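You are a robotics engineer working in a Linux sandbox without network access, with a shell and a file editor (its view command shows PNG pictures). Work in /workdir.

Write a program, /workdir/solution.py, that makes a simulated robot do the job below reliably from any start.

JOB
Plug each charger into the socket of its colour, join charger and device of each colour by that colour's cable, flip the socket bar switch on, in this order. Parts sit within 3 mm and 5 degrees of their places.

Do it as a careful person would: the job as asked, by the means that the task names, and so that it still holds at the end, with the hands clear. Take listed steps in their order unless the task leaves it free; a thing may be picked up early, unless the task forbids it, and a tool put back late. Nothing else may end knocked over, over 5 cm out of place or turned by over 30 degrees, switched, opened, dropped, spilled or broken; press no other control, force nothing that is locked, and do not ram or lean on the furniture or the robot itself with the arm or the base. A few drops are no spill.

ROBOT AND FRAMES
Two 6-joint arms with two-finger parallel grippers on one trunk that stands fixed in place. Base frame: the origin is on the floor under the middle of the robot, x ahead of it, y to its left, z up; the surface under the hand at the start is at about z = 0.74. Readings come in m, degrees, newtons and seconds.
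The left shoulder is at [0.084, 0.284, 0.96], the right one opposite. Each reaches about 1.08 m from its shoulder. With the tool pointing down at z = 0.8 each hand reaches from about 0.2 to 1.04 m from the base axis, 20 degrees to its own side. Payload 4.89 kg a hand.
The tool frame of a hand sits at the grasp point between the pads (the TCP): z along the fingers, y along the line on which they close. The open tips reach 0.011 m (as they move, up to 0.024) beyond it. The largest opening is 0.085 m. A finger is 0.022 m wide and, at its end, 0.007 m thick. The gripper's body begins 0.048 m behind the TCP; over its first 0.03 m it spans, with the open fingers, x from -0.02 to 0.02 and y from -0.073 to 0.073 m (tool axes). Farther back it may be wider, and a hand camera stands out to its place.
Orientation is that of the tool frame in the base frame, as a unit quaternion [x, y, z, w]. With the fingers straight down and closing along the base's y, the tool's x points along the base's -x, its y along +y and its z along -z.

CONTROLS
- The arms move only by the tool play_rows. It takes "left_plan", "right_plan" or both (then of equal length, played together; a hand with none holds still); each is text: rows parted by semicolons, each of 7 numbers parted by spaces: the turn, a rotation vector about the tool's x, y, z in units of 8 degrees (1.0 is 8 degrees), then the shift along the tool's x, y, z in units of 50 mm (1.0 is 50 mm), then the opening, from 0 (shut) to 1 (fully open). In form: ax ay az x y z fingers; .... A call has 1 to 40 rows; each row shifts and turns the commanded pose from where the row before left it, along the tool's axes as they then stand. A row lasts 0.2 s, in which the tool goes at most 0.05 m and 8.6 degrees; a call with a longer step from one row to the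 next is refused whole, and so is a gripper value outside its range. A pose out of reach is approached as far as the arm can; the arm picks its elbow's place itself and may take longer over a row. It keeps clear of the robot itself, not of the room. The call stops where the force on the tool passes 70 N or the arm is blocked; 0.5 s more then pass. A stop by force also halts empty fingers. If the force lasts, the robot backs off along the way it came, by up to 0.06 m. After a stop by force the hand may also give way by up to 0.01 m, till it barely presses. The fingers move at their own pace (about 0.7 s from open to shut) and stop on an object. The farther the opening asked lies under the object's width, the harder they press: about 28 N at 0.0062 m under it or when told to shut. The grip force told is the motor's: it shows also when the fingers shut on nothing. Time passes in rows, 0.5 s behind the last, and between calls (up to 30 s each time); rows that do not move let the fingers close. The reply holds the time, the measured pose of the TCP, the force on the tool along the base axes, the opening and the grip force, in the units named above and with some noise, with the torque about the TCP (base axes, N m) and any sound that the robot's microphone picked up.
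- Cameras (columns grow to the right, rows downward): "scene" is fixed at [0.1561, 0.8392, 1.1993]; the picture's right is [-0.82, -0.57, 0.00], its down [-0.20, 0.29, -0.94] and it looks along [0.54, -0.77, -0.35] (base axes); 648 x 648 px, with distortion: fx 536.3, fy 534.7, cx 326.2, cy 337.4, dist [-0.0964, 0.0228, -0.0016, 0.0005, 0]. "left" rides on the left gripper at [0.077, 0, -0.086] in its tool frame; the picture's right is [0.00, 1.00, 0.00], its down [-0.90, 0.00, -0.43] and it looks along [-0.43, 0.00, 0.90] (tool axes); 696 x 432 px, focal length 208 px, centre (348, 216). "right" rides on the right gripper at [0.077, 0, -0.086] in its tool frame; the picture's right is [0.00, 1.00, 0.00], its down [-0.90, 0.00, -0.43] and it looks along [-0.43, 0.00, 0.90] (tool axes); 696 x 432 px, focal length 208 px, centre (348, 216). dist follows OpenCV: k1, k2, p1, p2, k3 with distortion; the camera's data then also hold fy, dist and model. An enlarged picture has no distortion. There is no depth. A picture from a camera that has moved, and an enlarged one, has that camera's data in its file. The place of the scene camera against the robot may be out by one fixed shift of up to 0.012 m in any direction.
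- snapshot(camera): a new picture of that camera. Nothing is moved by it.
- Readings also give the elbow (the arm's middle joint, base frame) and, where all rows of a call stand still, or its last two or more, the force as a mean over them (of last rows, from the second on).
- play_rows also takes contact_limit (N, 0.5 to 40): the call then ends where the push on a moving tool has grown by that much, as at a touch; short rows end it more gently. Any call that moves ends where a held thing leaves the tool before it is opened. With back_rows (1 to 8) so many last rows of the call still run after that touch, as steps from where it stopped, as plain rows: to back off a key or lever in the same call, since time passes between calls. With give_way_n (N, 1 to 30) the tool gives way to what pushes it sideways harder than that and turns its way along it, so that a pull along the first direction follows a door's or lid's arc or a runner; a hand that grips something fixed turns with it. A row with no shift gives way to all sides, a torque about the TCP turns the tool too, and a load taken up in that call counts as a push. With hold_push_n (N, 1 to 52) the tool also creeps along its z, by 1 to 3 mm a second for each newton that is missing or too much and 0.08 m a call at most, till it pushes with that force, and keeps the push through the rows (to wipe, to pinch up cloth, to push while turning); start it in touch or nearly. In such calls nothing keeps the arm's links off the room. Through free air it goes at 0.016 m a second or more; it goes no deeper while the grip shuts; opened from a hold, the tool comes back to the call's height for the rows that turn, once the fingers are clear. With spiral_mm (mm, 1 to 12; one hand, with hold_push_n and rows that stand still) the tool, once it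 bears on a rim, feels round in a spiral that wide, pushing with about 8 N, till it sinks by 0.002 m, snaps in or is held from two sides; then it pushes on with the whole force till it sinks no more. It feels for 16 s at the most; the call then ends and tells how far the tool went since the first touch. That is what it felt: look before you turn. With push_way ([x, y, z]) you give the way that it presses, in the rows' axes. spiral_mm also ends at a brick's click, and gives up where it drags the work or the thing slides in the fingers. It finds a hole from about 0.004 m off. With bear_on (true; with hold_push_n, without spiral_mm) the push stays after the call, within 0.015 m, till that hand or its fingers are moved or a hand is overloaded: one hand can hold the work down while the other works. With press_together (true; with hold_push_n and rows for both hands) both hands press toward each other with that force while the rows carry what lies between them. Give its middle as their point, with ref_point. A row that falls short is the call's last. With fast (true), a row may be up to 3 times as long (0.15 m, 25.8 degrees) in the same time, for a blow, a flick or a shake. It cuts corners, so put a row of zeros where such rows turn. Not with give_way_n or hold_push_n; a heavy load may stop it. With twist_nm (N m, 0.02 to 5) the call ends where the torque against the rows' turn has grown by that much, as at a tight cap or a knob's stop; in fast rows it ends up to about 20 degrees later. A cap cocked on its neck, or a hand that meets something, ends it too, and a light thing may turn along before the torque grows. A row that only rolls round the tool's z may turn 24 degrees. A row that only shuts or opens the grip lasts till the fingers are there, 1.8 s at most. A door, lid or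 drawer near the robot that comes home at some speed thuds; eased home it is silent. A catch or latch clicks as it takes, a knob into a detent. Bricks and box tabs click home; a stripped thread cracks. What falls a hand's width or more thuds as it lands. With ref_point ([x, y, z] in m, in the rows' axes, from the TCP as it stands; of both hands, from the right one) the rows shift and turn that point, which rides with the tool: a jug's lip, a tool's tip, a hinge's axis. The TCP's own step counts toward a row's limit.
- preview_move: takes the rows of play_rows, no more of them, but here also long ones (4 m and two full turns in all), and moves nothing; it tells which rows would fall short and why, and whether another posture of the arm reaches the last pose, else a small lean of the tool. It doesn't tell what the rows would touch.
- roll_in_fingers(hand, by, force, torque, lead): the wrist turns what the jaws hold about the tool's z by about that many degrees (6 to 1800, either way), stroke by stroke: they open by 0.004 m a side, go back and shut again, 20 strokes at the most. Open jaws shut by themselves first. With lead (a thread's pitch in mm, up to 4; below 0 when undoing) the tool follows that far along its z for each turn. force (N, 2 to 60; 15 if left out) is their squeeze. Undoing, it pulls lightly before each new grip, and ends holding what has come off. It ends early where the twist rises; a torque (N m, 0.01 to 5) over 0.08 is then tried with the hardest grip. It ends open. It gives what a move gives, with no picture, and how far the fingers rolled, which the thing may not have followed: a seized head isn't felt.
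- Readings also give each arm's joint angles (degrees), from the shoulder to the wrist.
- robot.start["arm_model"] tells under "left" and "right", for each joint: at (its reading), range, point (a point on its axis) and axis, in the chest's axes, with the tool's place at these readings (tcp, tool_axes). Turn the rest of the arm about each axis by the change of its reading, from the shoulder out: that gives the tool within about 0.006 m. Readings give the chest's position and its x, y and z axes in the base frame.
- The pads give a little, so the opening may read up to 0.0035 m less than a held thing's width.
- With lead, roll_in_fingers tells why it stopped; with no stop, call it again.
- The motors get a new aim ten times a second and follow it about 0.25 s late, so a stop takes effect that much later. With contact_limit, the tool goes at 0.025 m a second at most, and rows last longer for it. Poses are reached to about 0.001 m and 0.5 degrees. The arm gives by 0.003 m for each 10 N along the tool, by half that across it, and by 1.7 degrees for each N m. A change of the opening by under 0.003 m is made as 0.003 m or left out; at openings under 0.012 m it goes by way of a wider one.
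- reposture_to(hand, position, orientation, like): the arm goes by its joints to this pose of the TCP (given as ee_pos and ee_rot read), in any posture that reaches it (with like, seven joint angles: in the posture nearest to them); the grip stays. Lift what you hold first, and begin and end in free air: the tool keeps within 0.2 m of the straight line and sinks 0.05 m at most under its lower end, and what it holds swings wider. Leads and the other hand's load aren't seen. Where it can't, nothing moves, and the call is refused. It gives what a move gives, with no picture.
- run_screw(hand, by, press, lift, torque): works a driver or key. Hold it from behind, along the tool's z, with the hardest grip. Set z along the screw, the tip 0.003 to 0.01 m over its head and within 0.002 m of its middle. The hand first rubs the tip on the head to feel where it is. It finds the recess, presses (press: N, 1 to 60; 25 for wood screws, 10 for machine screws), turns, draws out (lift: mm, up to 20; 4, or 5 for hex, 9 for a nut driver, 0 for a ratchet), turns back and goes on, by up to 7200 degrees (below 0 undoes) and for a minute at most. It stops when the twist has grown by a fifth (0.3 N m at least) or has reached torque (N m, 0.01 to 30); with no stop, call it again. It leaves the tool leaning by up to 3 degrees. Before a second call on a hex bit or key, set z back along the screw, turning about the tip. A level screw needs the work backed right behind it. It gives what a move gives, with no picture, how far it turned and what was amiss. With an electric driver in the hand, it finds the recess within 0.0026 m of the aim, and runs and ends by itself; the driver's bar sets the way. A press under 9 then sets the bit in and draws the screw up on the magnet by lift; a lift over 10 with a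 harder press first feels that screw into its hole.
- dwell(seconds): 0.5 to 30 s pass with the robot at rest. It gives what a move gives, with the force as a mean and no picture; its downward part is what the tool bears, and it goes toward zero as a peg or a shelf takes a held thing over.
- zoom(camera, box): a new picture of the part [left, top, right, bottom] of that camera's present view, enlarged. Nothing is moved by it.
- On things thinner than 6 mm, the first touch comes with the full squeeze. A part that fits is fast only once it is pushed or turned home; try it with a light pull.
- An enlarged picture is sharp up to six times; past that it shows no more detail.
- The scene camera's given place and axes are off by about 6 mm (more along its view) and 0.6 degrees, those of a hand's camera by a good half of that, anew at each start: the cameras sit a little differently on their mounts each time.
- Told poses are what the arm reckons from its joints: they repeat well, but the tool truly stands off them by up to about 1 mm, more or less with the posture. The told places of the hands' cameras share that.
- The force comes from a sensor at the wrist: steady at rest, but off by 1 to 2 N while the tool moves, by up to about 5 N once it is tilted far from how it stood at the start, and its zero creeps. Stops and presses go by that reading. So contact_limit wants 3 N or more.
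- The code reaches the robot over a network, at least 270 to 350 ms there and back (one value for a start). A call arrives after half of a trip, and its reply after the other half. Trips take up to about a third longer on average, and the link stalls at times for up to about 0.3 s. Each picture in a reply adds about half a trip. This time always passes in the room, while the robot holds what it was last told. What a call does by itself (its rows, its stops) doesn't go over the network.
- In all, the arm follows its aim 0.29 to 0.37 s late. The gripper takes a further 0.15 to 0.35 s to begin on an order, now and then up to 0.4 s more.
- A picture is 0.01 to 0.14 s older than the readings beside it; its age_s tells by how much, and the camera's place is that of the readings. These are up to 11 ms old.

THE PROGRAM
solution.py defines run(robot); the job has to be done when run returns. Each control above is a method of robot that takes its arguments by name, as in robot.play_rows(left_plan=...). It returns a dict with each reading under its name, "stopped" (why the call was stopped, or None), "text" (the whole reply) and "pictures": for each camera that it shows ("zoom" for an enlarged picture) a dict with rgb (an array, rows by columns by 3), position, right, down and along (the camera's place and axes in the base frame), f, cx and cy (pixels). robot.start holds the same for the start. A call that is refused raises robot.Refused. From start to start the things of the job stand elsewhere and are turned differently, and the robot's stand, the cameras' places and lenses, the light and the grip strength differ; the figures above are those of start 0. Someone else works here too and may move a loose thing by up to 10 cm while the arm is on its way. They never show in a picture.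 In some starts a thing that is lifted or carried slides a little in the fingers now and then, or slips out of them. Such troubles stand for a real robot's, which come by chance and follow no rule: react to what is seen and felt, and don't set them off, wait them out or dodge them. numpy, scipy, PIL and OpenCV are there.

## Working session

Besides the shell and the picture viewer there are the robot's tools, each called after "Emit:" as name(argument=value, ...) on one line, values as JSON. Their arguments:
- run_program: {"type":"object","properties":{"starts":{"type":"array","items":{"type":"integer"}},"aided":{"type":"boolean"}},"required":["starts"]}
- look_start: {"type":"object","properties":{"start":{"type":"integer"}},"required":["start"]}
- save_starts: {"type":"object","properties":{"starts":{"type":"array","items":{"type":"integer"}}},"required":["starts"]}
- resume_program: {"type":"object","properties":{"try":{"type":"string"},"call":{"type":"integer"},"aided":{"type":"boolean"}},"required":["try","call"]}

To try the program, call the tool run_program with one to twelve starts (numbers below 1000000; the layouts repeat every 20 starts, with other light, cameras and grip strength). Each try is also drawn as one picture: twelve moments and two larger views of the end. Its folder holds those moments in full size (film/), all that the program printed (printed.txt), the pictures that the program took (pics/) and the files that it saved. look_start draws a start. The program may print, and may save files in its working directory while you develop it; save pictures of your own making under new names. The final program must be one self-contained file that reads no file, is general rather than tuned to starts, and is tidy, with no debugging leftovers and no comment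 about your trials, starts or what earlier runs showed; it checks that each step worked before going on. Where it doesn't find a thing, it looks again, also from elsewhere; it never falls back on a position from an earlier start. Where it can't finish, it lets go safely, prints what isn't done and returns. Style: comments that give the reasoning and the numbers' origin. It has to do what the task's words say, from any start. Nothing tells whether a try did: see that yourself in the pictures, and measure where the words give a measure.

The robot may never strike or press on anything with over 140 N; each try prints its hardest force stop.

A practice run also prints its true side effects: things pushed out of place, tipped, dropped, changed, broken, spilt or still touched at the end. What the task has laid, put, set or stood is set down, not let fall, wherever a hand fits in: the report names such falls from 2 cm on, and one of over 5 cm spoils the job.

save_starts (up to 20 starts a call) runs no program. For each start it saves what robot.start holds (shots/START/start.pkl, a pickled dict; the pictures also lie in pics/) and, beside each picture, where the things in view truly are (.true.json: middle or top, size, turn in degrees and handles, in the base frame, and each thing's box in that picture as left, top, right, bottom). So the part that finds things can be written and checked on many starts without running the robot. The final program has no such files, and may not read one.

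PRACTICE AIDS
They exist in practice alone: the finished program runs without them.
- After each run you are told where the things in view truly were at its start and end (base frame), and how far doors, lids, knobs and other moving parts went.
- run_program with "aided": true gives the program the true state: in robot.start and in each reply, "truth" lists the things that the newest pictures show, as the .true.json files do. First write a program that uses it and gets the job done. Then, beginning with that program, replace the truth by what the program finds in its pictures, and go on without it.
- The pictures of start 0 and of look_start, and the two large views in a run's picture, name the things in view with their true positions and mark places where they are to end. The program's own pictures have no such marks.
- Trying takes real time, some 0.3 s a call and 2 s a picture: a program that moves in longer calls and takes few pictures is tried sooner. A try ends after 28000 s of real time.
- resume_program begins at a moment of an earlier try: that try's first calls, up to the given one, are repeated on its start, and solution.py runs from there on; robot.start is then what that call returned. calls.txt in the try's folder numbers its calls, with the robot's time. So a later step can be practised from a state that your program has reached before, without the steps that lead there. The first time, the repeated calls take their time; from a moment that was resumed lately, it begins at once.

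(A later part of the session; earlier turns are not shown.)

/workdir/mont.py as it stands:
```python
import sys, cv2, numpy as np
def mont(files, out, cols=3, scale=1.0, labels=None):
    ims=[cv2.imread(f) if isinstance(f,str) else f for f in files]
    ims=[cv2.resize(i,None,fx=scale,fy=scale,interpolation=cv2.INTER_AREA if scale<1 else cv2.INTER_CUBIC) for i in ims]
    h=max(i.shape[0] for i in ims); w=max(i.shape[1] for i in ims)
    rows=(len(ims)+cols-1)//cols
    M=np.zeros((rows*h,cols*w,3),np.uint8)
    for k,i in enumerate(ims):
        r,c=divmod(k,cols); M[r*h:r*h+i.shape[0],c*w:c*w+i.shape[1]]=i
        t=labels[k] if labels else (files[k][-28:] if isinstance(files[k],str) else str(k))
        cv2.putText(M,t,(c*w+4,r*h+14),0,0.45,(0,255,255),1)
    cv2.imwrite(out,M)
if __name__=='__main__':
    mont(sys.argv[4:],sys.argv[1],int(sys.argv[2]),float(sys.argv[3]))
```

View /workdir/v/sw050.png

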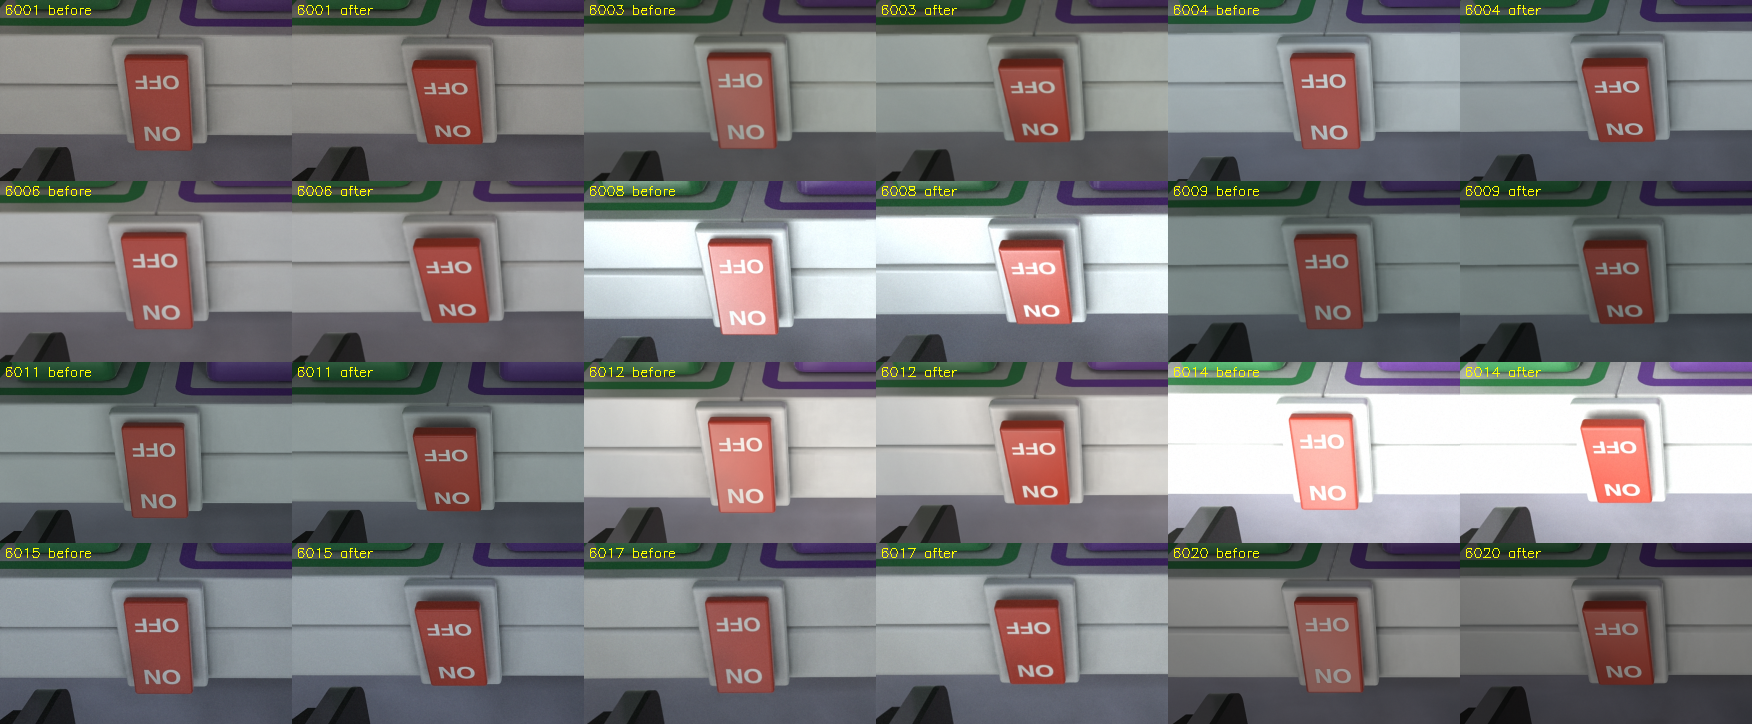

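View /workdir/v/in050a.png

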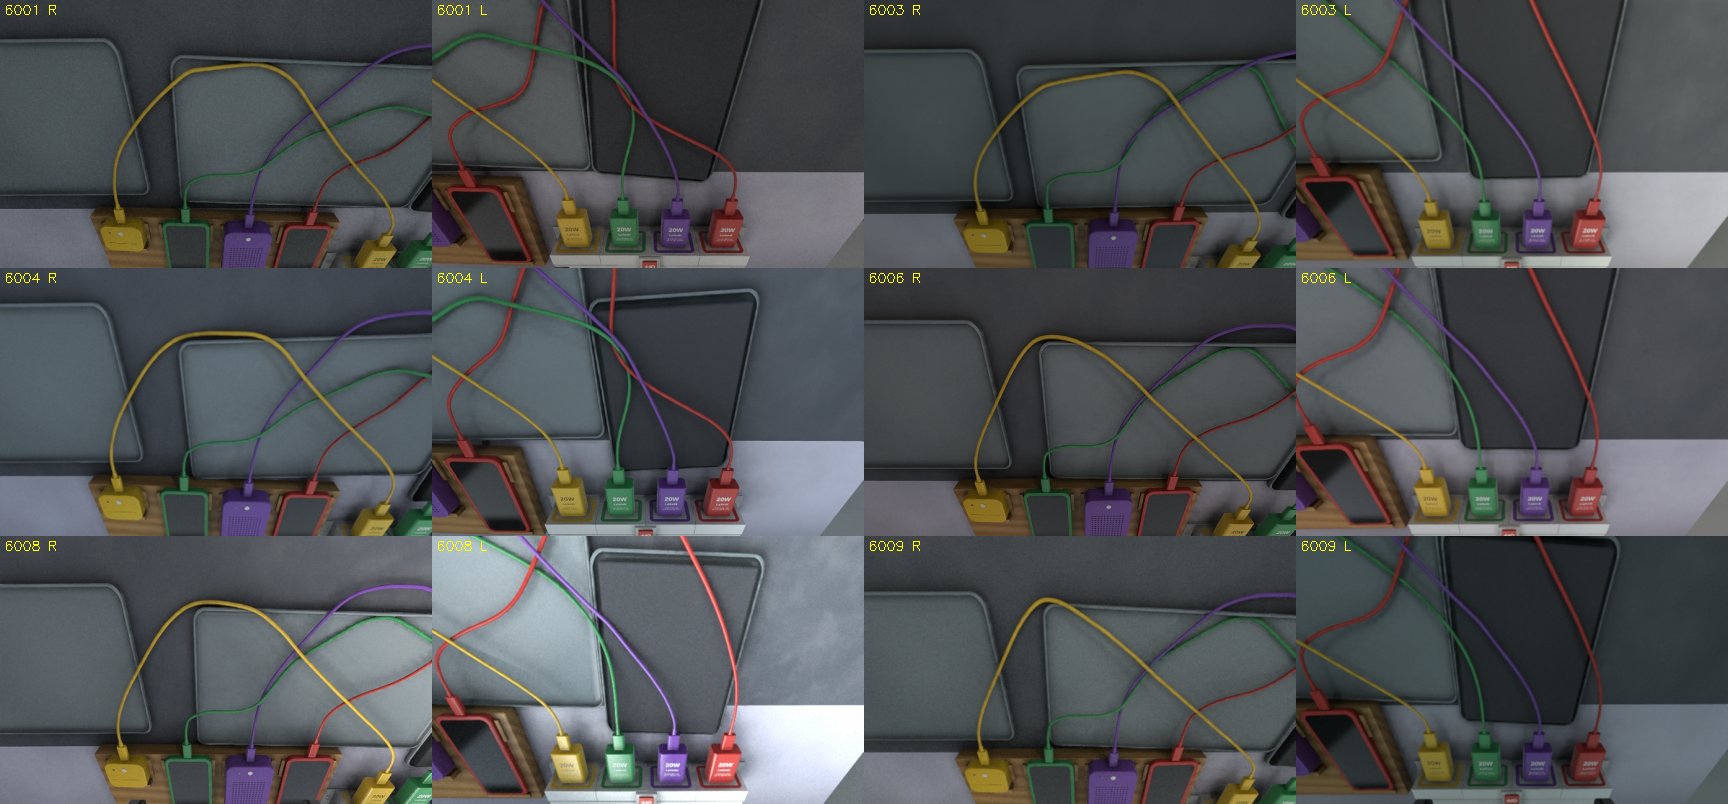

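View /workdir/v/in050b.png

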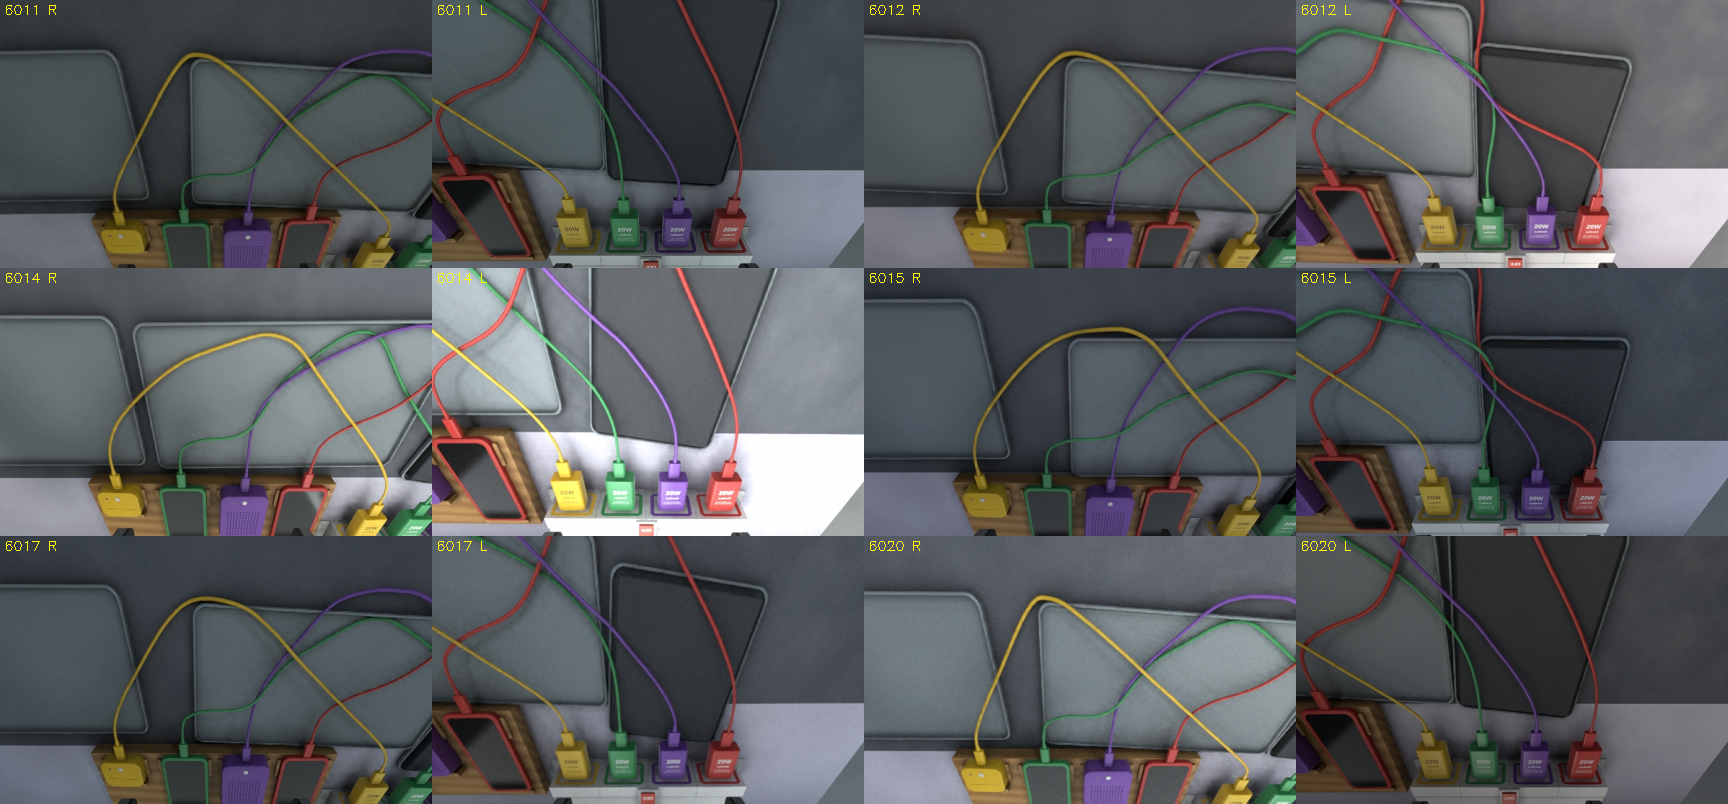

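Emit:
run_program(starts=[7002,7005,7007,7010,7013,7016,7018,7019,7021,7024,7029,7034], aided=false)

```text
start 7002: the program ran to its end; ended at 832 s after 409 calls; force stops 0; side effects: none; picture: runs/051_start7002/film.png
truly, at the start (base frame, m): red charger middle [0.752, 0.306, 0.775], turned -179.0 degrees; green charger middle [0.754, 0.226, 0.775], turned -179.0 degrees; yellow charger middle [0.657, 0.303, 0.775], turned -179.0 degrees; purple charger middle [0.659, 0.223, 0.775], turned -179.0 degrees; red cable middle [0.684, -0.07, 0.746]; red wide plug middle [0.664, 0.094, 0.748], turned 91.0 degrees; red small plug middle [0.704, 0.093, 0.748], turned 88.0 degrees; green cable middle [0.6, -0.07, 0.746]; green wide plug middle [0.58, 0.094, 0.748], turned 91.0 degrees; green small plug middle [0.62, 0.093, 0.748], turned 87.0 degrees; yellow cable middle [0.684, -0.44, 0.746]; yellow wide plug middle [0.664, -0.276, 0.748], turned 91.0 degrees; yellow small plug middle [0.704, -0.277, 0.748], turned 89.0 degrees; purple cable middle [0.6, -0.44, 0.746]; purple wide plug middle [0.58, -0.276, 0.748], turned 91.0 degrees; purple small plug middle [0.62, -0.277, 0.748], turned 89.0 degrees
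truly, at the end (base frame, m): red charger middle [0.845, 0.362, 0.781], turned -1.0 degrees; green charger middle [0.845, 0.21, 0.781], turned -59.0 degrees; yellow charger middle [0.845, 0.134, 0.782], turned 7.0 degrees; purple charger middle [0.845, 0.286, 0.781], turned -33.0 degrees; red cable middle [0.643, 0.202, 0.763]; red wide plug middle [0.798, 0.362, 0.779], turned -4.0 degrees; red small plug middle [0.748, 0.008, 0.775], turned 2.0 degrees; green cable middle [0.655, 0.037, 0.762]; green wide plug middle [0.798, 0.21, 0.781], turned -34.0 degrees; green small plug middle [0.748, -0.181, 0.775], turned 61.0 degrees; yellow cable middle [0.651, -0.084, 0.765]; yellow wide plug middle [0.798, 0.134, 0.781], turned 72.0 degrees; yellow small plug middle [0.747, -0.276, 0.782], turned -21.0 degrees; purple cable middle [0.64, 0.093, 0.764]; purple wide plug middle [0.798, 0.286, 0.781], turned -31.0 degrees; purple small plug middle [0.748, -0.087, 0.785], turned 42.0 degrees

start 7005: the program ran to its end; ended at 808 s after 408 calls; force stops 0; side effects: none; picture: runs/051_start7005/film.png
truly, at the start (base frame, m): red charger middle [0.607, 0.35, 0.775], turned -180.0 degrees; green charger middle [0.607, 0.27, 0.775], turned -180.0 degrees; yellow charger middle [0.512, 0.35, 0.775], turned -180.0 degrees; purple charger middle [0.512, 0.27, 0.775], turned 180.0 degrees; red cable middle [0.584, -0.02, 0.746]; red wide plug middle [0.564, 0.144, 0.748], turned 91.0 degrees; red small plug middle [0.604, 0.143, 0.748], turned 88.0 degrees; green cable middle [0.5, -0.02, 0.746]; green wide plug middle [0.48, 0.144, 0.748], turned 91.0 degrees; green small plug middle [0.52, 0.143, 0.748], turned 87.0 degrees; yellow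 cable middle [0.584, -0.39, 0.746]; yellow wide plug middle [0.564, -0.226, 0.748], turned 91.0 degrees; yellow small plug middle [0.604, -0.227, 0.748], turned 89.0 degrees; purple cable middle [0.5, -0.39, 0.746]; purple wide plug middle [0.48, -0.226, 0.748], turned 91.0 degrees; purple small plug middle [0.52, -0.227, 0.748], turned 89.0 degrees
truly, at the end (base frame, m): red charger middle [0.745, 0.412, 0.782], turned 51.0 degrees; green charger middle [0.745, 0.26, 0.781], turned 16.0 degrees; yellow charger middle [0.745, 0.184, 0.781], turned 1.0 degrees; purple charger middle [0.745, 0.336, 0.781], turned -28.0 degrees; red cable middle [0.561, 0.232, 0.764]; red wide plug middle [0.698, 0.412, 0.781], turned 11.0 degrees; red small plug middle [0.656, 0.054, 0.775], turned -1.0 degrees; green cable middle [0.57, 0.103, 0.765]; green wide plug middle [0.698, 0.26, 0.781], turned 69.0 degrees; green small plug middle [0.652, -0.135, 0.775], turned 72.0 degrees; yellow cable middle [0.553, -0.035, 0.764]; yellow wide plug middle [0.698, 0.184, 0.781], turned 2.0 degrees; yellow small plug middle [0.649, -0.229, 0.782], turned 53.0 degrees; purple cable middle [0.542, 0.147, 0.765]; purple wide plug middle [0.698, 0.336, 0.781], turned 52.0 degrees; purple small plug middle [0.654, -0.041, 0.785], turned 39.0 degrees

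start 7007: the program ran to its end; ended at 867 s after 411 calls; force stops 0; side effects: none; picture: runs/051_start7007/film.png
truly, at the start (base frame, m): red charger middle [0.708, 0.341, 0.775], turned 167.0 degrees; green charger middle [0.69, 0.263, 0.775], turned 167.0 degrees; yellow charger middle [0.615, 0.362, 0.775], turned 167.0 degrees; purple charger middle [0.597, 0.284, 0.775], turned 167.0 degrees; red cable middle [0.634, -0.02, 0.746]; red wide plug middle [0.614, 0.144, 0.748], turned 91.0 degrees; red small plug middle [0.654, 0.143, 0.748], turned 88.0 degrees; green cable middle [0.55, -0.02, 0.746]; green wide plug middle [0.53, 0.144, 0.748], turned 91.0 degrees; green small plug middle [0.57, 0.143, 0.748], turned 87.0 degrees; yellow cable middle [0.634, -0.39, 0.746]; yellow wide plug middle [0.614, -0.226, 0.748], turned 91.0 degrees; yellow small plug middle [0.654, -0.227, 0.748], turned 89.0 degrees; purple cable middle [0.55, -0.39, 0.746]; purple wide plug middle [0.53, -0.226, 0.748], turned 91.0 degrees; purple small plug middle [0.57, -0.227, 0.748], turned 89.0 degrees
truly, at the end (base frame, m): red charger middle [0.795, 0.412, 0.781], turned -49.0 degrees; green charger middle [0.794, 0.26, 0.781], turned 0.0 degrees; yellow charger middle [0.795, 0.184, 0.782], turned 19.0 degrees; purple charger middle [0.795, 0.336, 0.781], turned -3.0 degrees; red cable middle [0.592, 0.255, 0.762]; red wide plug middle [0.748, 0.412, 0.781], turned -50.0 degrees; red small plug middle [0.694, 0.059, 0.775], turned 0.0 degrees; green cable middle [0.602, 0.091, 0.761]; green wide plug middle [0.748, 0.26, 0.779], turned 6.0 degrees; green small plug middle [0.693, -0.13, 0.775], turned 11.0 degrees; yellow cable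 middle [0.6, -0.035, 0.765]; yellow wide plug middle [0.748, 0.184, 0.781], turned -34.0 degrees; yellow small plug middle [0.691, -0.224, 0.782], turned -3.0 degrees; purple cable middle [0.588, 0.144, 0.764]; purple wide plug middle [0.748, 0.336, 0.781], turned -45.0 degrees; purple small plug middle [0.694, -0.036, 0.785], turned 12.0 degrees

start 7010: the program ran to its end; ended at 983 s after 445 calls; force stops 0; side effects: none; picture: runs/051_start7010/film.png
truly, at the start (base frame, m): red charger middle [0.823, 0.279, 0.775], turned 178.0 degrees; green charger middle [0.82, 0.199, 0.775], turned 178.0 degrees; yellow charger middle [0.728, 0.282, 0.775], turned 178.0 degrees; purple charger middle [0.725, 0.202, 0.775], turned 178.0 degrees; red cable middle [0.734, -0.07, 0.746]; red wide plug middle [0.714, 0.094, 0.748], turned 91.0 degrees; red small plug middle [0.754, 0.093, 0.748], turned 88.0 degrees; green cable middle [0.65, -0.07, 0.746]; green wide plug middle [0.63, 0.094, 0.748], turned 91.0 degrees; green small plug middle [0.67, 0.093, 0.748], turned 87.0 degrees; yellow cable middle [0.734, -0.44, 0.746]; yellow wide plug middle [0.714, -0.276, 0.748], turned 91.0 degrees; yellow small plug middle [0.754, -0.277, 0.748], turned 89.0 degrees; purple cable middle [0.65, -0.44, 0.746]; purple wide plug middle [0.63, -0.276, 0.748], turned 91.0 degrees; purple small plug middle [0.67, -0.277, 0.748], turned 89.0 degrees
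truly, at the end (base frame, m): red charger middle [0.895, 0.362, 0.782], turned -73.0 degrees; green charger middle [0.895, 0.21, 0.782], turned -77.0 degrees; yellow charger middle [0.894, 0.134, 0.781], turned 0.0 degrees; purple charger middle [0.895, 0.286, 0.781], turned -2.0 degrees; red cable middle [0.688, 0.202, 0.761]; red wide plug middle [0.848, 0.362, 0.781], turned 25.0 degrees; red small plug middle [0.792, 0.009, 0.775], turned 20.0 degrees; green cable middle [0.701, 0.028, 0.762]; green wide plug middle [0.848, 0.21, 0.782], turned -111.0 degrees; green small plug middle [0.791, -0.181, 0.775], turned 31.0 degrees; yellow cable middle [0.693, -0.07, 0.761]; yellow wide plug middle [0.848, 0.134, 0.778], turned -3.0 degrees; yellow small plug middle [0.789, -0.275, 0.782], turned 24.0 degrees; purple cable middle [0.689, 0.098, 0.763]; purple wide plug middle [0.848, 0.286, 0.781], turned -47.0 degrees; purple small plug middle [0.792, -0.086, 0.785], turned 36.0 degrees
A go at the purple charger failed: the fingers closed to 0.0 mm on the purple charger.

start 7013: the program ran to its end; ended at 926 s after 432 calls; force stops 0; side effects: none; picture: runs/051_start7013/film.png
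truly, at the start (base frame, m): red charger middle [0.714, 0.306, 0.775], turned -177.0 degrees; green charger middle [0.718, 0.226, 0.775], turned -177.0 degrees; yellow charger middle [0.619, 0.301, 0.775], turned -177.0 degrees; purple charger middle [0.623, 0.221, 0.775], turned -177.0 degrees; red cable middle [0.684, -0.07, 0.746]; red wide plug middle [0.664, 0.094, 0.748], turned 91.0 degrees; red small plug middle [0.704, 0.093, 0.748], turned 88.0 degrees; green cable middle [0.6, -0.07, 0.746]; green wide plug middle [0.58, 0.094, 0.748], turned 91.0 degrees; green small plug middle [0.62, 0.093, 0.748], turned 87.0 degrees; yellow cable middle [0.684, -0.44, 0.746]; yellow wide plug middle [0.664, -0.276, 0.748], turned 91.0 degrees; yellow small plug middle [0.704, -0.277, 0.748], turned 89.0 degrees; purple cable middle [0.6, -0.44, 0.746]; purple wide plug middle [0.58, -0.276, 0.748], turned 91.0 degrees; purple small plug middle [0.62, -0.277, 0.748], turned 89.0 degrees
truly, at the end (base frame, m): red charger middle [0.845, 0.362, 0.781], turned -46.0 degrees; green charger middle [0.845, 0.21, 0.781], turned -26.0 degrees; yellow charger middle [0.844, 0.134, 0.781], turned 0.0 degrees; purple charger middle [0.845, 0.286, 0.781], turned -23.0 degrees; red cable middle [0.64, 0.196, 0.764]; red wide plug middle [0.798, 0.362, 0.781], turned -6.0 degrees; red small plug middle [0.76, 0.012, 0.775], turned -1.0 degrees; green cable middle [0.655, 0.045, 0.762]; green wide plug middle [0.798, 0.21, 0.781], turned 15.0 degrees; green small plug middle [0.751, -0.177, 0.775], turned -1.0 degrees; yellow cable middle [0.65, -0.079, 0.762]; yellow wide plug middle [0.798, 0.135, 0.78], turned -50.0 degrees; yellow small plug middle [0.747, -0.272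, 0.782], turned 15.0 degrees; purple cable middle [0.643, 0.092, 0.764]; purple wide plug middle [0.798, 0.286, 0.781], turned -13.0 degrees; purple small plug middle [0.756, -0.083, 0.785], turned 14.0 degrees

start 7016: the program ran to its end; ended at 852 s after 412 calls; force stops 0; side effects: none; picture: runs/051_start7016/film.png
truly, at the start (base frame, m): red charger middle [0.671, 0.347, 0.775], turned -172.0 degrees; green charger middle [0.682, 0.268, 0.775], turned -172.0 degrees; yellow charger middle [0.577, 0.333, 0.775], turned -172.0 degrees; purple charger middle [0.588, 0.254, 0.775], turned -172.0 degrees; red cable middle [0.634, -0.02, 0.746]; red wide plug middle [0.614, 0.144, 0.748], turned 91.0 degrees; red small plug middle [0.654, 0.143, 0.748], turned 88.0 degrees; green cable middle [0.55, -0.02, 0.746]; green wide plug middle [0.53, 0.144, 0.748], turned 91.0 degrees; green small plug middle [0.57, 0.143, 0.748], turned 87.0 degrees; yellow cable middle [0.634, -0.39, 0.746]; yellow wide plug middle [0.614, -0.226, 0.748], turned 91.0 degrees; yellow small plug middle [0.654, -0.227, 0.748], turned 89.0 degrees; purple cable middle [0.55, -0.39, 0.746]; purple wide plug middle [0.53, -0.226, 0.748], turned 91.0 degrees; purple small plug middle [0.57, -0.227, 0.748], turned 89.0 degrees
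truly, at the end (base frame, m): red charger middle [0.795, 0.412, 0.782], turned -11.0 degrees; green charger middle [0.794, 0.26, 0.78], turned -1.0 degrees; yellow charger middle [0.795, 0.184, 0.781], turned -49.0 degrees; purple charger middle [0.795, 0.336, 0.781], turned -20.0 degrees; red cable middle [0.609, 0.233, 0.764]; red wide plug middle [0.748, 0.412, 0.781], turned -20.0 degrees; red small plug middle [0.706, 0.058, 0.775], turned -41.0 degrees; green cable middle [0.618, 0.104, 0.764]; green wide plug middle [0.748, 0.26, 0.777], turned -6.0 degrees; green small plug middle [0.704, -0.13, 0.775], turned 16.0 degrees; yellow cable middle [0.603, -0.033, 0.763]; yellow wide plug middle [0.748, 0.184, 0.781], turned -11.0 degrees; yellow small plug middle [0.701, -0.225, 0.782], turned 26.0 degrees; purple cable middle [0.592, 0.147, 0.765]; purple wide plug middle [0.748, 0.336, 0.78], turned -16.0 degrees; purple small plug middle [0.705, -0.037, 0.785], turned 2.0 degrees

start 7018: the program ran to its end; ended at 950 s after 448 calls; force stops 0; side effects: none; picture: runs/051_start7018/film.png
truly, at the start (base frame, m): red charger middle [0.829, 0.291, 0.775], turned 171.0 degrees; green charger middle [0.817, 0.212, 0.775], turned 171.0 degrees; yellow charger middle [0.735, 0.306, 0.775], turned 171.0 degrees; purple charger middle [0.723, 0.227, 0.775], turned 171.0 degrees; red cable middle [0.734, -0.07, 0.746]; red wide plug middle [0.714, 0.094, 0.748], turned 91.0 degrees; red small plug middle [0.754, 0.093, 0.748], turned 88.0 degrees; green cable middle [0.65, -0.07, 0.746]; green wide plug middle [0.63, 0.094, 0.748], turned 91.0 degrees; green small plug middle [0.67, 0.093, 0.748], turned 87.0 degrees; yellow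 cable middle [0.734, -0.44, 0.746]; yellow wide plug middle [0.714, -0.276, 0.748], turned 91.0 degrees; yellow small plug middle [0.754, -0.277, 0.748], turned 89.0 degrees; purple cable middle [0.65, -0.44, 0.746]; purple wide plug middle [0.63, -0.276, 0.748], turned 91.0 degrees; purple small plug middle [0.67, -0.277, 0.748], turned 89.0 degrees
truly, at the end (base frame, m): red charger middle [0.895, 0.362, 0.781], turned 0.0 degrees; green charger middle [0.895, 0.21, 0.781], turned -66.0 degrees; yellow charger middle [0.895, 0.134, 0.781], turned -25.0 degrees; purple charger middle [0.895, 0.286, 0.781], turned -56.0 degrees; red cable middle [0.689, 0.201, 0.76]; red wide plug middle [0.848, 0.362, 0.78], turned -6.0 degrees; red small plug middle [0.793, 0.007, 0.775], turned 6.0 degrees; green cable middle [0.703, 0.028, 0.761]; green wide plug middle [0.848, 0.21, 0.781], turned -25.0 degrees; green small plug middle [0.795, -0.182, 0.775], turned 18.0 degrees; yellow cable middle [0.697, -0.071, 0.762]; yellow wide plug middle [0.848, 0.134, 0.781], turned -42.0 degrees; yellow small plug middle [0.795, -0.277, 0.782], turned 53.0 degrees; purple cable middle [0.691, 0.098, 0.763]; purple wide plug middle [0.848, 0.286, 0.781], turned -3.0 degrees; purple small plug middle [0.794, -0.088, 0.785], turned 21.0 degrees
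A go at the purple charger failed: it slipped out of the fingers.

start 7019: the program ran to its end; ended at 835 s after 410 calls; force stops 0; side effects: none; picture: runs/051_start7019/film.png
truly, at the start (base frame, m): red charger middle [0.698, 0.342, 0.775], turned -178.0 degrees; green charger middle [0.7, 0.262, 0.775], turned -178.0 degrees; yellow charger middle [0.603, 0.339, 0.775], turned -178.0 degrees; purple charger middle [0.605, 0.259, 0.775], turned -178.0 degrees; red cable middle [0.634, -0.02, 0.746]; red wide plug middle [0.614, 0.144, 0.748], turned 91.0 degrees; red small plug middle [0.654, 0.143, 0.748], turned 88.0 degrees; green cable middle [0.55, -0.02, 0.746]; green wide plug middle [0.53, 0.144, 0.748], turned 91.0 degrees; green small plug middle [0.57, 0.143, 0.748], turned 87.0 degrees; yellow cable middle [0.634, -0.39, 0.746]; yellow wide plug middle [0.614, -0.226, 0.748], turned 91.0 degrees; yellow small plug middle [0.654, -0.227, 0.748], turned 89.0 degrees; purple cable middle [0.55, -0.39, 0.746]; purple wide plug middle [0.53, -0.226, 0.748], turned 91.0 degrees; purple small plug middle [0.57, -0.227, 0.748], turned 89.0 degrees
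truly, at the end (base frame, m): red charger middle [0.795, 0.412, 0.782], turned -67.0 degrees; green charger middle [0.795, 0.26, 0.782], turned 53.0 degrees; yellow charger middle [0.795, 0.184, 0.781], turned -25.0 degrees; purple charger middle [0.795, 0.336, 0.782], turned -5.0 degrees; red cable middle [0.591, 0.252, 0.762]; red wide plug middle [0.748, 0.412, 0.781], turned -18.0 degrees; red small plug middle [0.691, 0.057, 0.775], turned 0.0 degrees; green cable middle [0.602, 0.077, 0.761]; green wide plug middle [0.749, 0.26, 0.782], turned 32.0 degrees; green small plug middle [0.693, -0.133, 0.775], turned 46.0 degrees; yellow cable middle [0.595, -0.021, 0.761]; yellow wide plug middle [0.748, 0.184, 0.78], turned -21.0 degrees; yellow small plug middle [0.691, -0.227, 0.782], turned 31.0 degrees; purple cable middle [0.59, 0.146, 0.764]; purple wide plug middle [0.748, 0.336, 0.781], turned -50.0 degrees; purple small plug middle [0.692, -0.039, 0.785], turned 18.0 degrees
A go at the yellow charger failed: the fingers closed to 0.0 mm on the yellow charger.

start 7021: the program ran to its end; ended at 923 s after 440 calls; force stops 0; side effects: none; picture: runs/051_start7021/film.png
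truly, at the start (base frame, m): red charger middle [0.669, 0.333, 0.775], turned 171.0 degrees; green charger middle [0.657, 0.254, 0.775], turned 171.0 degrees; yellow charger middle [0.575, 0.348, 0.775], turned 171.0 degrees; purple charger middle [0.563, 0.269, 0.775], turned 171.0 degrees; red cable middle [0.634, -0.02, 0.746]; red wide plug middle [0.614, 0.144, 0.748], turned 91.0 degrees; red small plug middle [0.654, 0.143, 0.748], turned 88.0 degrees; green cable middle [0.55, -0.02, 0.746]; green wide plug middle [0.53, 0.144, 0.748], turned 91.0 degrees; green small plug middle [0.57, 0.143, 0.748], turned 87.0 degrees; yellow cable middle [0.634, -0.39, 0.746]; yellow wide plug middle [0.614, -0.226, 0.748], turned 91.0 degrees; yellow small plug middle [0.654, -0.227, 0.748], turned 89.0 degrees; purple cable middle [0.55, -0.39, 0.746]; purple wide plug middle [0.53, -0.226, 0.748], turned 91.0 degrees; purple small plug middle [0.57, -0.227, 0.748], turned 89.0 degrees
truly, at the end (base frame, m): red charger middle [0.795, 0.412, 0.781], turned -39.0 degrees; green charger middle [0.795, 0.26, 0.782], turned -80.0 degrees; yellow charger middle [0.795, 0.184, 0.782], turned 60.0 degrees; purple charger middle [0.795, 0.336, 0.781], turned -13.0 degrees; red cable middle [0.612, 0.235, 0.765]; red wide plug middle [0.748, 0.412, 0.781], turned 25.0 degrees; red small plug middle [0.705, 0.055, 0.775], turned 0.0 degrees; green cable middle [0.618, 0.103, 0.766]; green wide plug middle [0.748, 0.26, 0.781], turned -24.0 degrees; green small plug middle [0.702, -0.133, 0.775], turned 13.0 degrees; yellow cable middle [0.602, -0.03, 0.763]; yellow wide plug middle [0.748, 0.184, 0.781], turned -74.0 degrees; yellow small plug middle [0.701, -0.229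, 0.782], turned -69.0 degrees; purple cable middle [0.592, 0.145, 0.764]; purple wide plug middle [0.748, 0.336, 0.78], turned -10.0 degrees; purple small plug middle [0.705, -0.039, 0.785], turned -6.0 degrees
A go at the red charger failed: it slipped out of the fingers.

start 7024: the program ran to its end; ended at 810 s after 400 calls; force stops 0; side effects: none; picture: runs/051_start7024/film.png
truly, at the start (base frame, m): red charger middle [0.693, 0.362, 0.775], turned -172.0 degrees; green charger middle [0.704, 0.283, 0.775], turned -172.0 degrees; yellow charger middle [0.599, 0.35, 0.775], turned -172.0 degrees; purple charger middle [0.61, 0.27, 0.775], turned -172.0 degrees; red cable middle [0.634, -0.02, 0.746]; red wide plug middle [0.614, 0.144, 0.748], turned 91.0 degrees; red small plug middle [0.654, 0.143, 0.748], turned 88.0 degrees; green cable middle [0.55, -0.02, 0.746]; green wide plug middle [0.53, 0.144, 0.748], turned 91.0 degrees; green small plug middle [0.57, 0.143, 0.748], turned 87.0 degrees; yellow cable middle [0.634, -0.39, 0.746]; yellow wide plug middle [0.614, -0.226, 0.748], turned 91.0 degrees; yellow small plug middle [0.654, -0.227, 0.748], turned 89.0 degrees; purple cable middle [0.55, -0.39, 0.746]; purple wide plug middle [0.53, -0.226, 0.748], turned 91.0 degrees; purple small plug middle [0.57, -0.227, 0.748], turned 89.0 degrees
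truly, at the end (base frame, m): red charger middle [0.795, 0.412, 0.781], turned -2.0 degrees; green charger middle [0.794, 0.26, 0.781], turned -39.0 degrees; yellow charger middle [0.795, 0.184, 0.781], turned -1.0 degrees; purple charger middle [0.795, 0.336, 0.782], turned -76.0 degrees; red cable middle [0.593, 0.258, 0.763]; red wide plug middle [0.748, 0.412, 0.781], turned -13.0 degrees; red small plug middle [0.706, 0.065, 0.775], turned -3.0 degrees; green cable middle [0.603, 0.095, 0.762]; green wide plug middle [0.748, 0.261, 0.781], turned -12.0 degrees; green small plug middle [0.699, -0.125, 0.775], turned 49.0 degrees; yellow cable middle [0.599, -0.029, 0.763]; yellow wide plug middle [0.748, 0.184, 0.781], turned -31.0 degrees; yellow small plug middle [0.694, -0.219, 0.782], turned 2.0 degrees; purple cable middle [0.591, 0.145, 0.764]; purple wide plug middle [0.748, 0.336, 0.781], turned 84.0 degrees; purple small plug middle [0.702, -0.031, 0.785], turned 7.0 degrees

start 7029: the program ran to its end; ended at 964 s after 436 calls; force stops 0; side effects: none; picture: runs/051_start7029/film.png
truly, at the start (base frame, m): red charger middle [0.737, 0.348, 0.775], turned 176.0 degrees; green charger middle [0.732, 0.269, 0.775], turned 176.0 degrees; yellow charger middle [0.642, 0.354, 0.775], turned 176.0 degrees; purple charger middle [0.637, 0.275, 0.775], turned 176.0 degrees; red cable middle [0.684, -0.02, 0.746]; red wide plug middle [0.664, 0.144, 0.748], turned 91.0 degrees; red small plug middle [0.704, 0.143, 0.748], turned 88.0 degrees; green cable middle [0.6, -0.02, 0.746]; green wide plug middle [0.58, 0.144, 0.748], turned 91.0 degrees; green small plug middle [0.62, 0.143, 0.748], turned 87.0 degrees; yellow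 cable middle [0.684, -0.39, 0.746]; yellow wide plug middle [0.664, -0.226, 0.748], turned 91.0 degrees; yellow small plug middle [0.704, -0.227, 0.748], turned 89.0 degrees; purple cable middle [0.6, -0.39, 0.746]; purple wide plug middle [0.58, -0.226, 0.748], turned 91.0 degrees; purple small plug middle [0.62, -0.227, 0.748], turned 89.0 degrees
truly, at the end (base frame, m): red charger middle [0.845, 0.412, 0.782], turned -86.0 degrees; green charger middle [0.845, 0.26, 0.782], turned 43.0 degrees; yellow charger middle [0.845, 0.184, 0.781], turned -4.0 degrees; purple charger middle [0.845, 0.336, 0.782], turned -81.0 degrees; red cable middle [0.643, 0.254, 0.763]; red wide plug middle [0.798, 0.412, 0.782], turned -64.0 degrees; red small plug middle [0.744, 0.058, 0.775], turned 10.0 degrees; green cable middle [0.653, 0.088, 0.762]; green wide plug middle [0.798, 0.26, 0.781], turned 92.0 degrees; green small plug middle [0.744, -0.13, 0.775], turned 11.0 degrees; yellow cable middle [0.651, -0.036, 0.766]; yellow wide plug middle [0.798, 0.184, 0.781], turned -25.0 degrees; yellow small plug middle [0.742, -0.224, 0.782], turned 14.0 degrees; purple cable middle [0.638, 0.144, 0.764]; purple wide plug middle [0.798, 0.336, 0.782], turned -103.0 degrees; purple small plug middle [0.745, -0.036, 0.785], turned -5.0 degrees

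start 7034: the program ran to its end; ended at 936 s after 432 calls; force stops 0; side effects: none; picture: runs/051_start7034/film.png
truly, at the start (base frame, m): red charger middle [0.776, 0.351, 0.775], turned 171.0 degrees; green charger middle [0.764, 0.272, 0.775], turned 171.0 degrees; yellow charger middle [0.682, 0.366, 0.775], turned 171.0 degrees; purple charger middle [0.67, 0.286, 0.775], turned 171.0 degrees; red cable middle [0.734, -0.02, 0.746]; red wide plug middle [0.714, 0.144, 0.748], turned 91.0 degrees; red small plug middle [0.754, 0.143, 0.748], turned 88.0 degrees; green cable middle [0.65, -0.02, 0.746]; green wide plug middle [0.63, 0.144, 0.748], turned 91.0 degrees; green small plug middle [0.67, 0.143, 0.748], turned 87.0 degrees; yellow cable middle [0.734, -0.39, 0.746]; yellow wide plug middle [0.714, -0.226, 0.748], turned 91.0 degrees; yellow small plug middle [0.754, -0.227, 0.748], turned 89.0 degrees; purple cable middle [0.65, -0.39, 0.746]; purple wide plug middle [0.63, -0.226, 0.748], turned 91.0 degrees; purple small plug middle [0.67, -0.227, 0.748], turned 89.0 degrees
truly, at the end (base frame, m): red charger middle [0.895, 0.412, 0.781], turned -25.0 degrees; green charger middle [0.895, 0.26, 0.781], turned -39.0 degrees; yellow charger middle [0.895, 0.184, 0.782], turned -67.0 degrees; purple charger middle [0.895, 0.336, 0.781], turned 0.0 degrees; red cable middle [0.692, 0.254, 0.763]; red wide plug middle [0.848, 0.412, 0.781], turned 24.0 degrees; red small plug middle [0.795, 0.059, 0.775], turned -2.0 degrees; green cable middle [0.704, 0.092, 0.762]; green wide plug middle [0.848, 0.26, 0.781], turned 37.0 degrees; green small plug middle [0.794, -0.13, 0.775], turned 9.0 degrees; yellow cable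 middle [0.699, -0.032, 0.765]; yellow wide plug middle [0.848, 0.184, 0.781], turned -11.0 degrees; yellow small plug middle [0.792, -0.224, 0.782], turned 19.0 degrees; purple cable middle [0.688, 0.143, 0.763]; purple wide plug middle [0.848, 0.336, 0.781], turned 32.0 degrees; purple small plug middle [0.795, -0.036, 0.785], turned 18.0 degrees
```

```bash
cd /workdir && for d in runs/051_start*; do echo "== $d"; cat $d/printed.txt; done; python3 - <<'E'
import glob
from mont import mont
sw=[];lab=[];insp=[];il=[]
for d in sorted(glob.glob('runs/051_start*')):
    z=sorted(glob.glob(d+'/pics/*_zoom.png'))
    sw+= [z[-3], z[-1]]; lab+=[d[-4:]+' before', d[-4:]+' after']
    insp+=[z[-6],z[-5]]; il+=[d[-4:]+' R', d[-4:]+' L']
mont(sw,'v/sw051.png',6,0.42,lab)
mont(insp[:12],'v/in051a.png',4,0.62,il[:12])
mont(insp[12:],'v/in051b.png',4,0.62,il[12:])
z=sorted(glob.glob('runs/051_start7016/pics/*_zoom.png'))
print(len(z))
mont(z[20:76],'v/all7016.png',8,0.32,[f[-12:-9] for f in z[20:76]])
E
cat cl.py | head -30; cat build.py
```

```text
== runs/051_start7002
== runs/051_start7005
== runs/051_start7007
== runs/051_start7010
A go at the purple charger failed: the fingers closed to 0.0 mm on the purple charger.
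== runs/051_start7013
== runs/051_start7016
== runs/051_start7018
A go at the purple charger failed: it slipped out of the fingers.
== runs/051_start7019
A go at the yellow charger failed: the fingers closed to 0.0 mm on the yellow charger.
== runs/051_start7021
A go at the red charger failed: it slipped out of the fingers.
== runs/051_start7024
== runs/051_start7029
== runs/051_start7034
108
import glob,json,sys,numpy as np
d='runs/'+sys.argv[1]
fs=sorted(glob.glob(d+'/pics/*_zoom.json'),key=lambda s:int(s.split('/')[-1].split('_')[0]))
calls=[l.split() for l in open(d+'/calls.txt')]
z=[c for c in calls if c[-1]=='zoom']
print(len(fs),len(z))
for k,(f,c) in enumerate(zip(fs,z)):
    j=json.load(open(f))
    print('c%s %ss p%s'%(c[0],c[1],f.split('/')[-1][:3]), np.round(np.array(j['position'])*1000).astype(int), round(j['f']), end=' | ')
    if k%3==2: print()
"""build.py debug [RESUME] [STOP_AFTER] | final"""
import re,sys
s=open('/workdir/src/sol.py').read()
if sys.argv[1]=='debug':
    if len(sys.argv)>2: s=s.replace('RESUME, STOP_AFTER = None, 99','RESUME, STOP_AFTER = %r, %s'%(None if sys.argv[2]=='-' else sys.argv[2],sys.argv[3] if len(sys.argv)>3 else 99))
else:
    s=''.join(l for l in s.splitlines(True) if not l.rstrip().endswith('#D'))
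    s=re.sub(r',\s*tag=("[^"]*"|None)','',s); s=re.sub(r'\(tag="[^"]*"\)','()',s)
    assert 'tag' not in s and 'pickle' not in s
open(sys.argv[-1] if sys.argv[-1].endswith('.py') and len(sys.argv)>2 else '/workdir/solution.py','w').write(s)
compile(s,'solution.py','exec')
```

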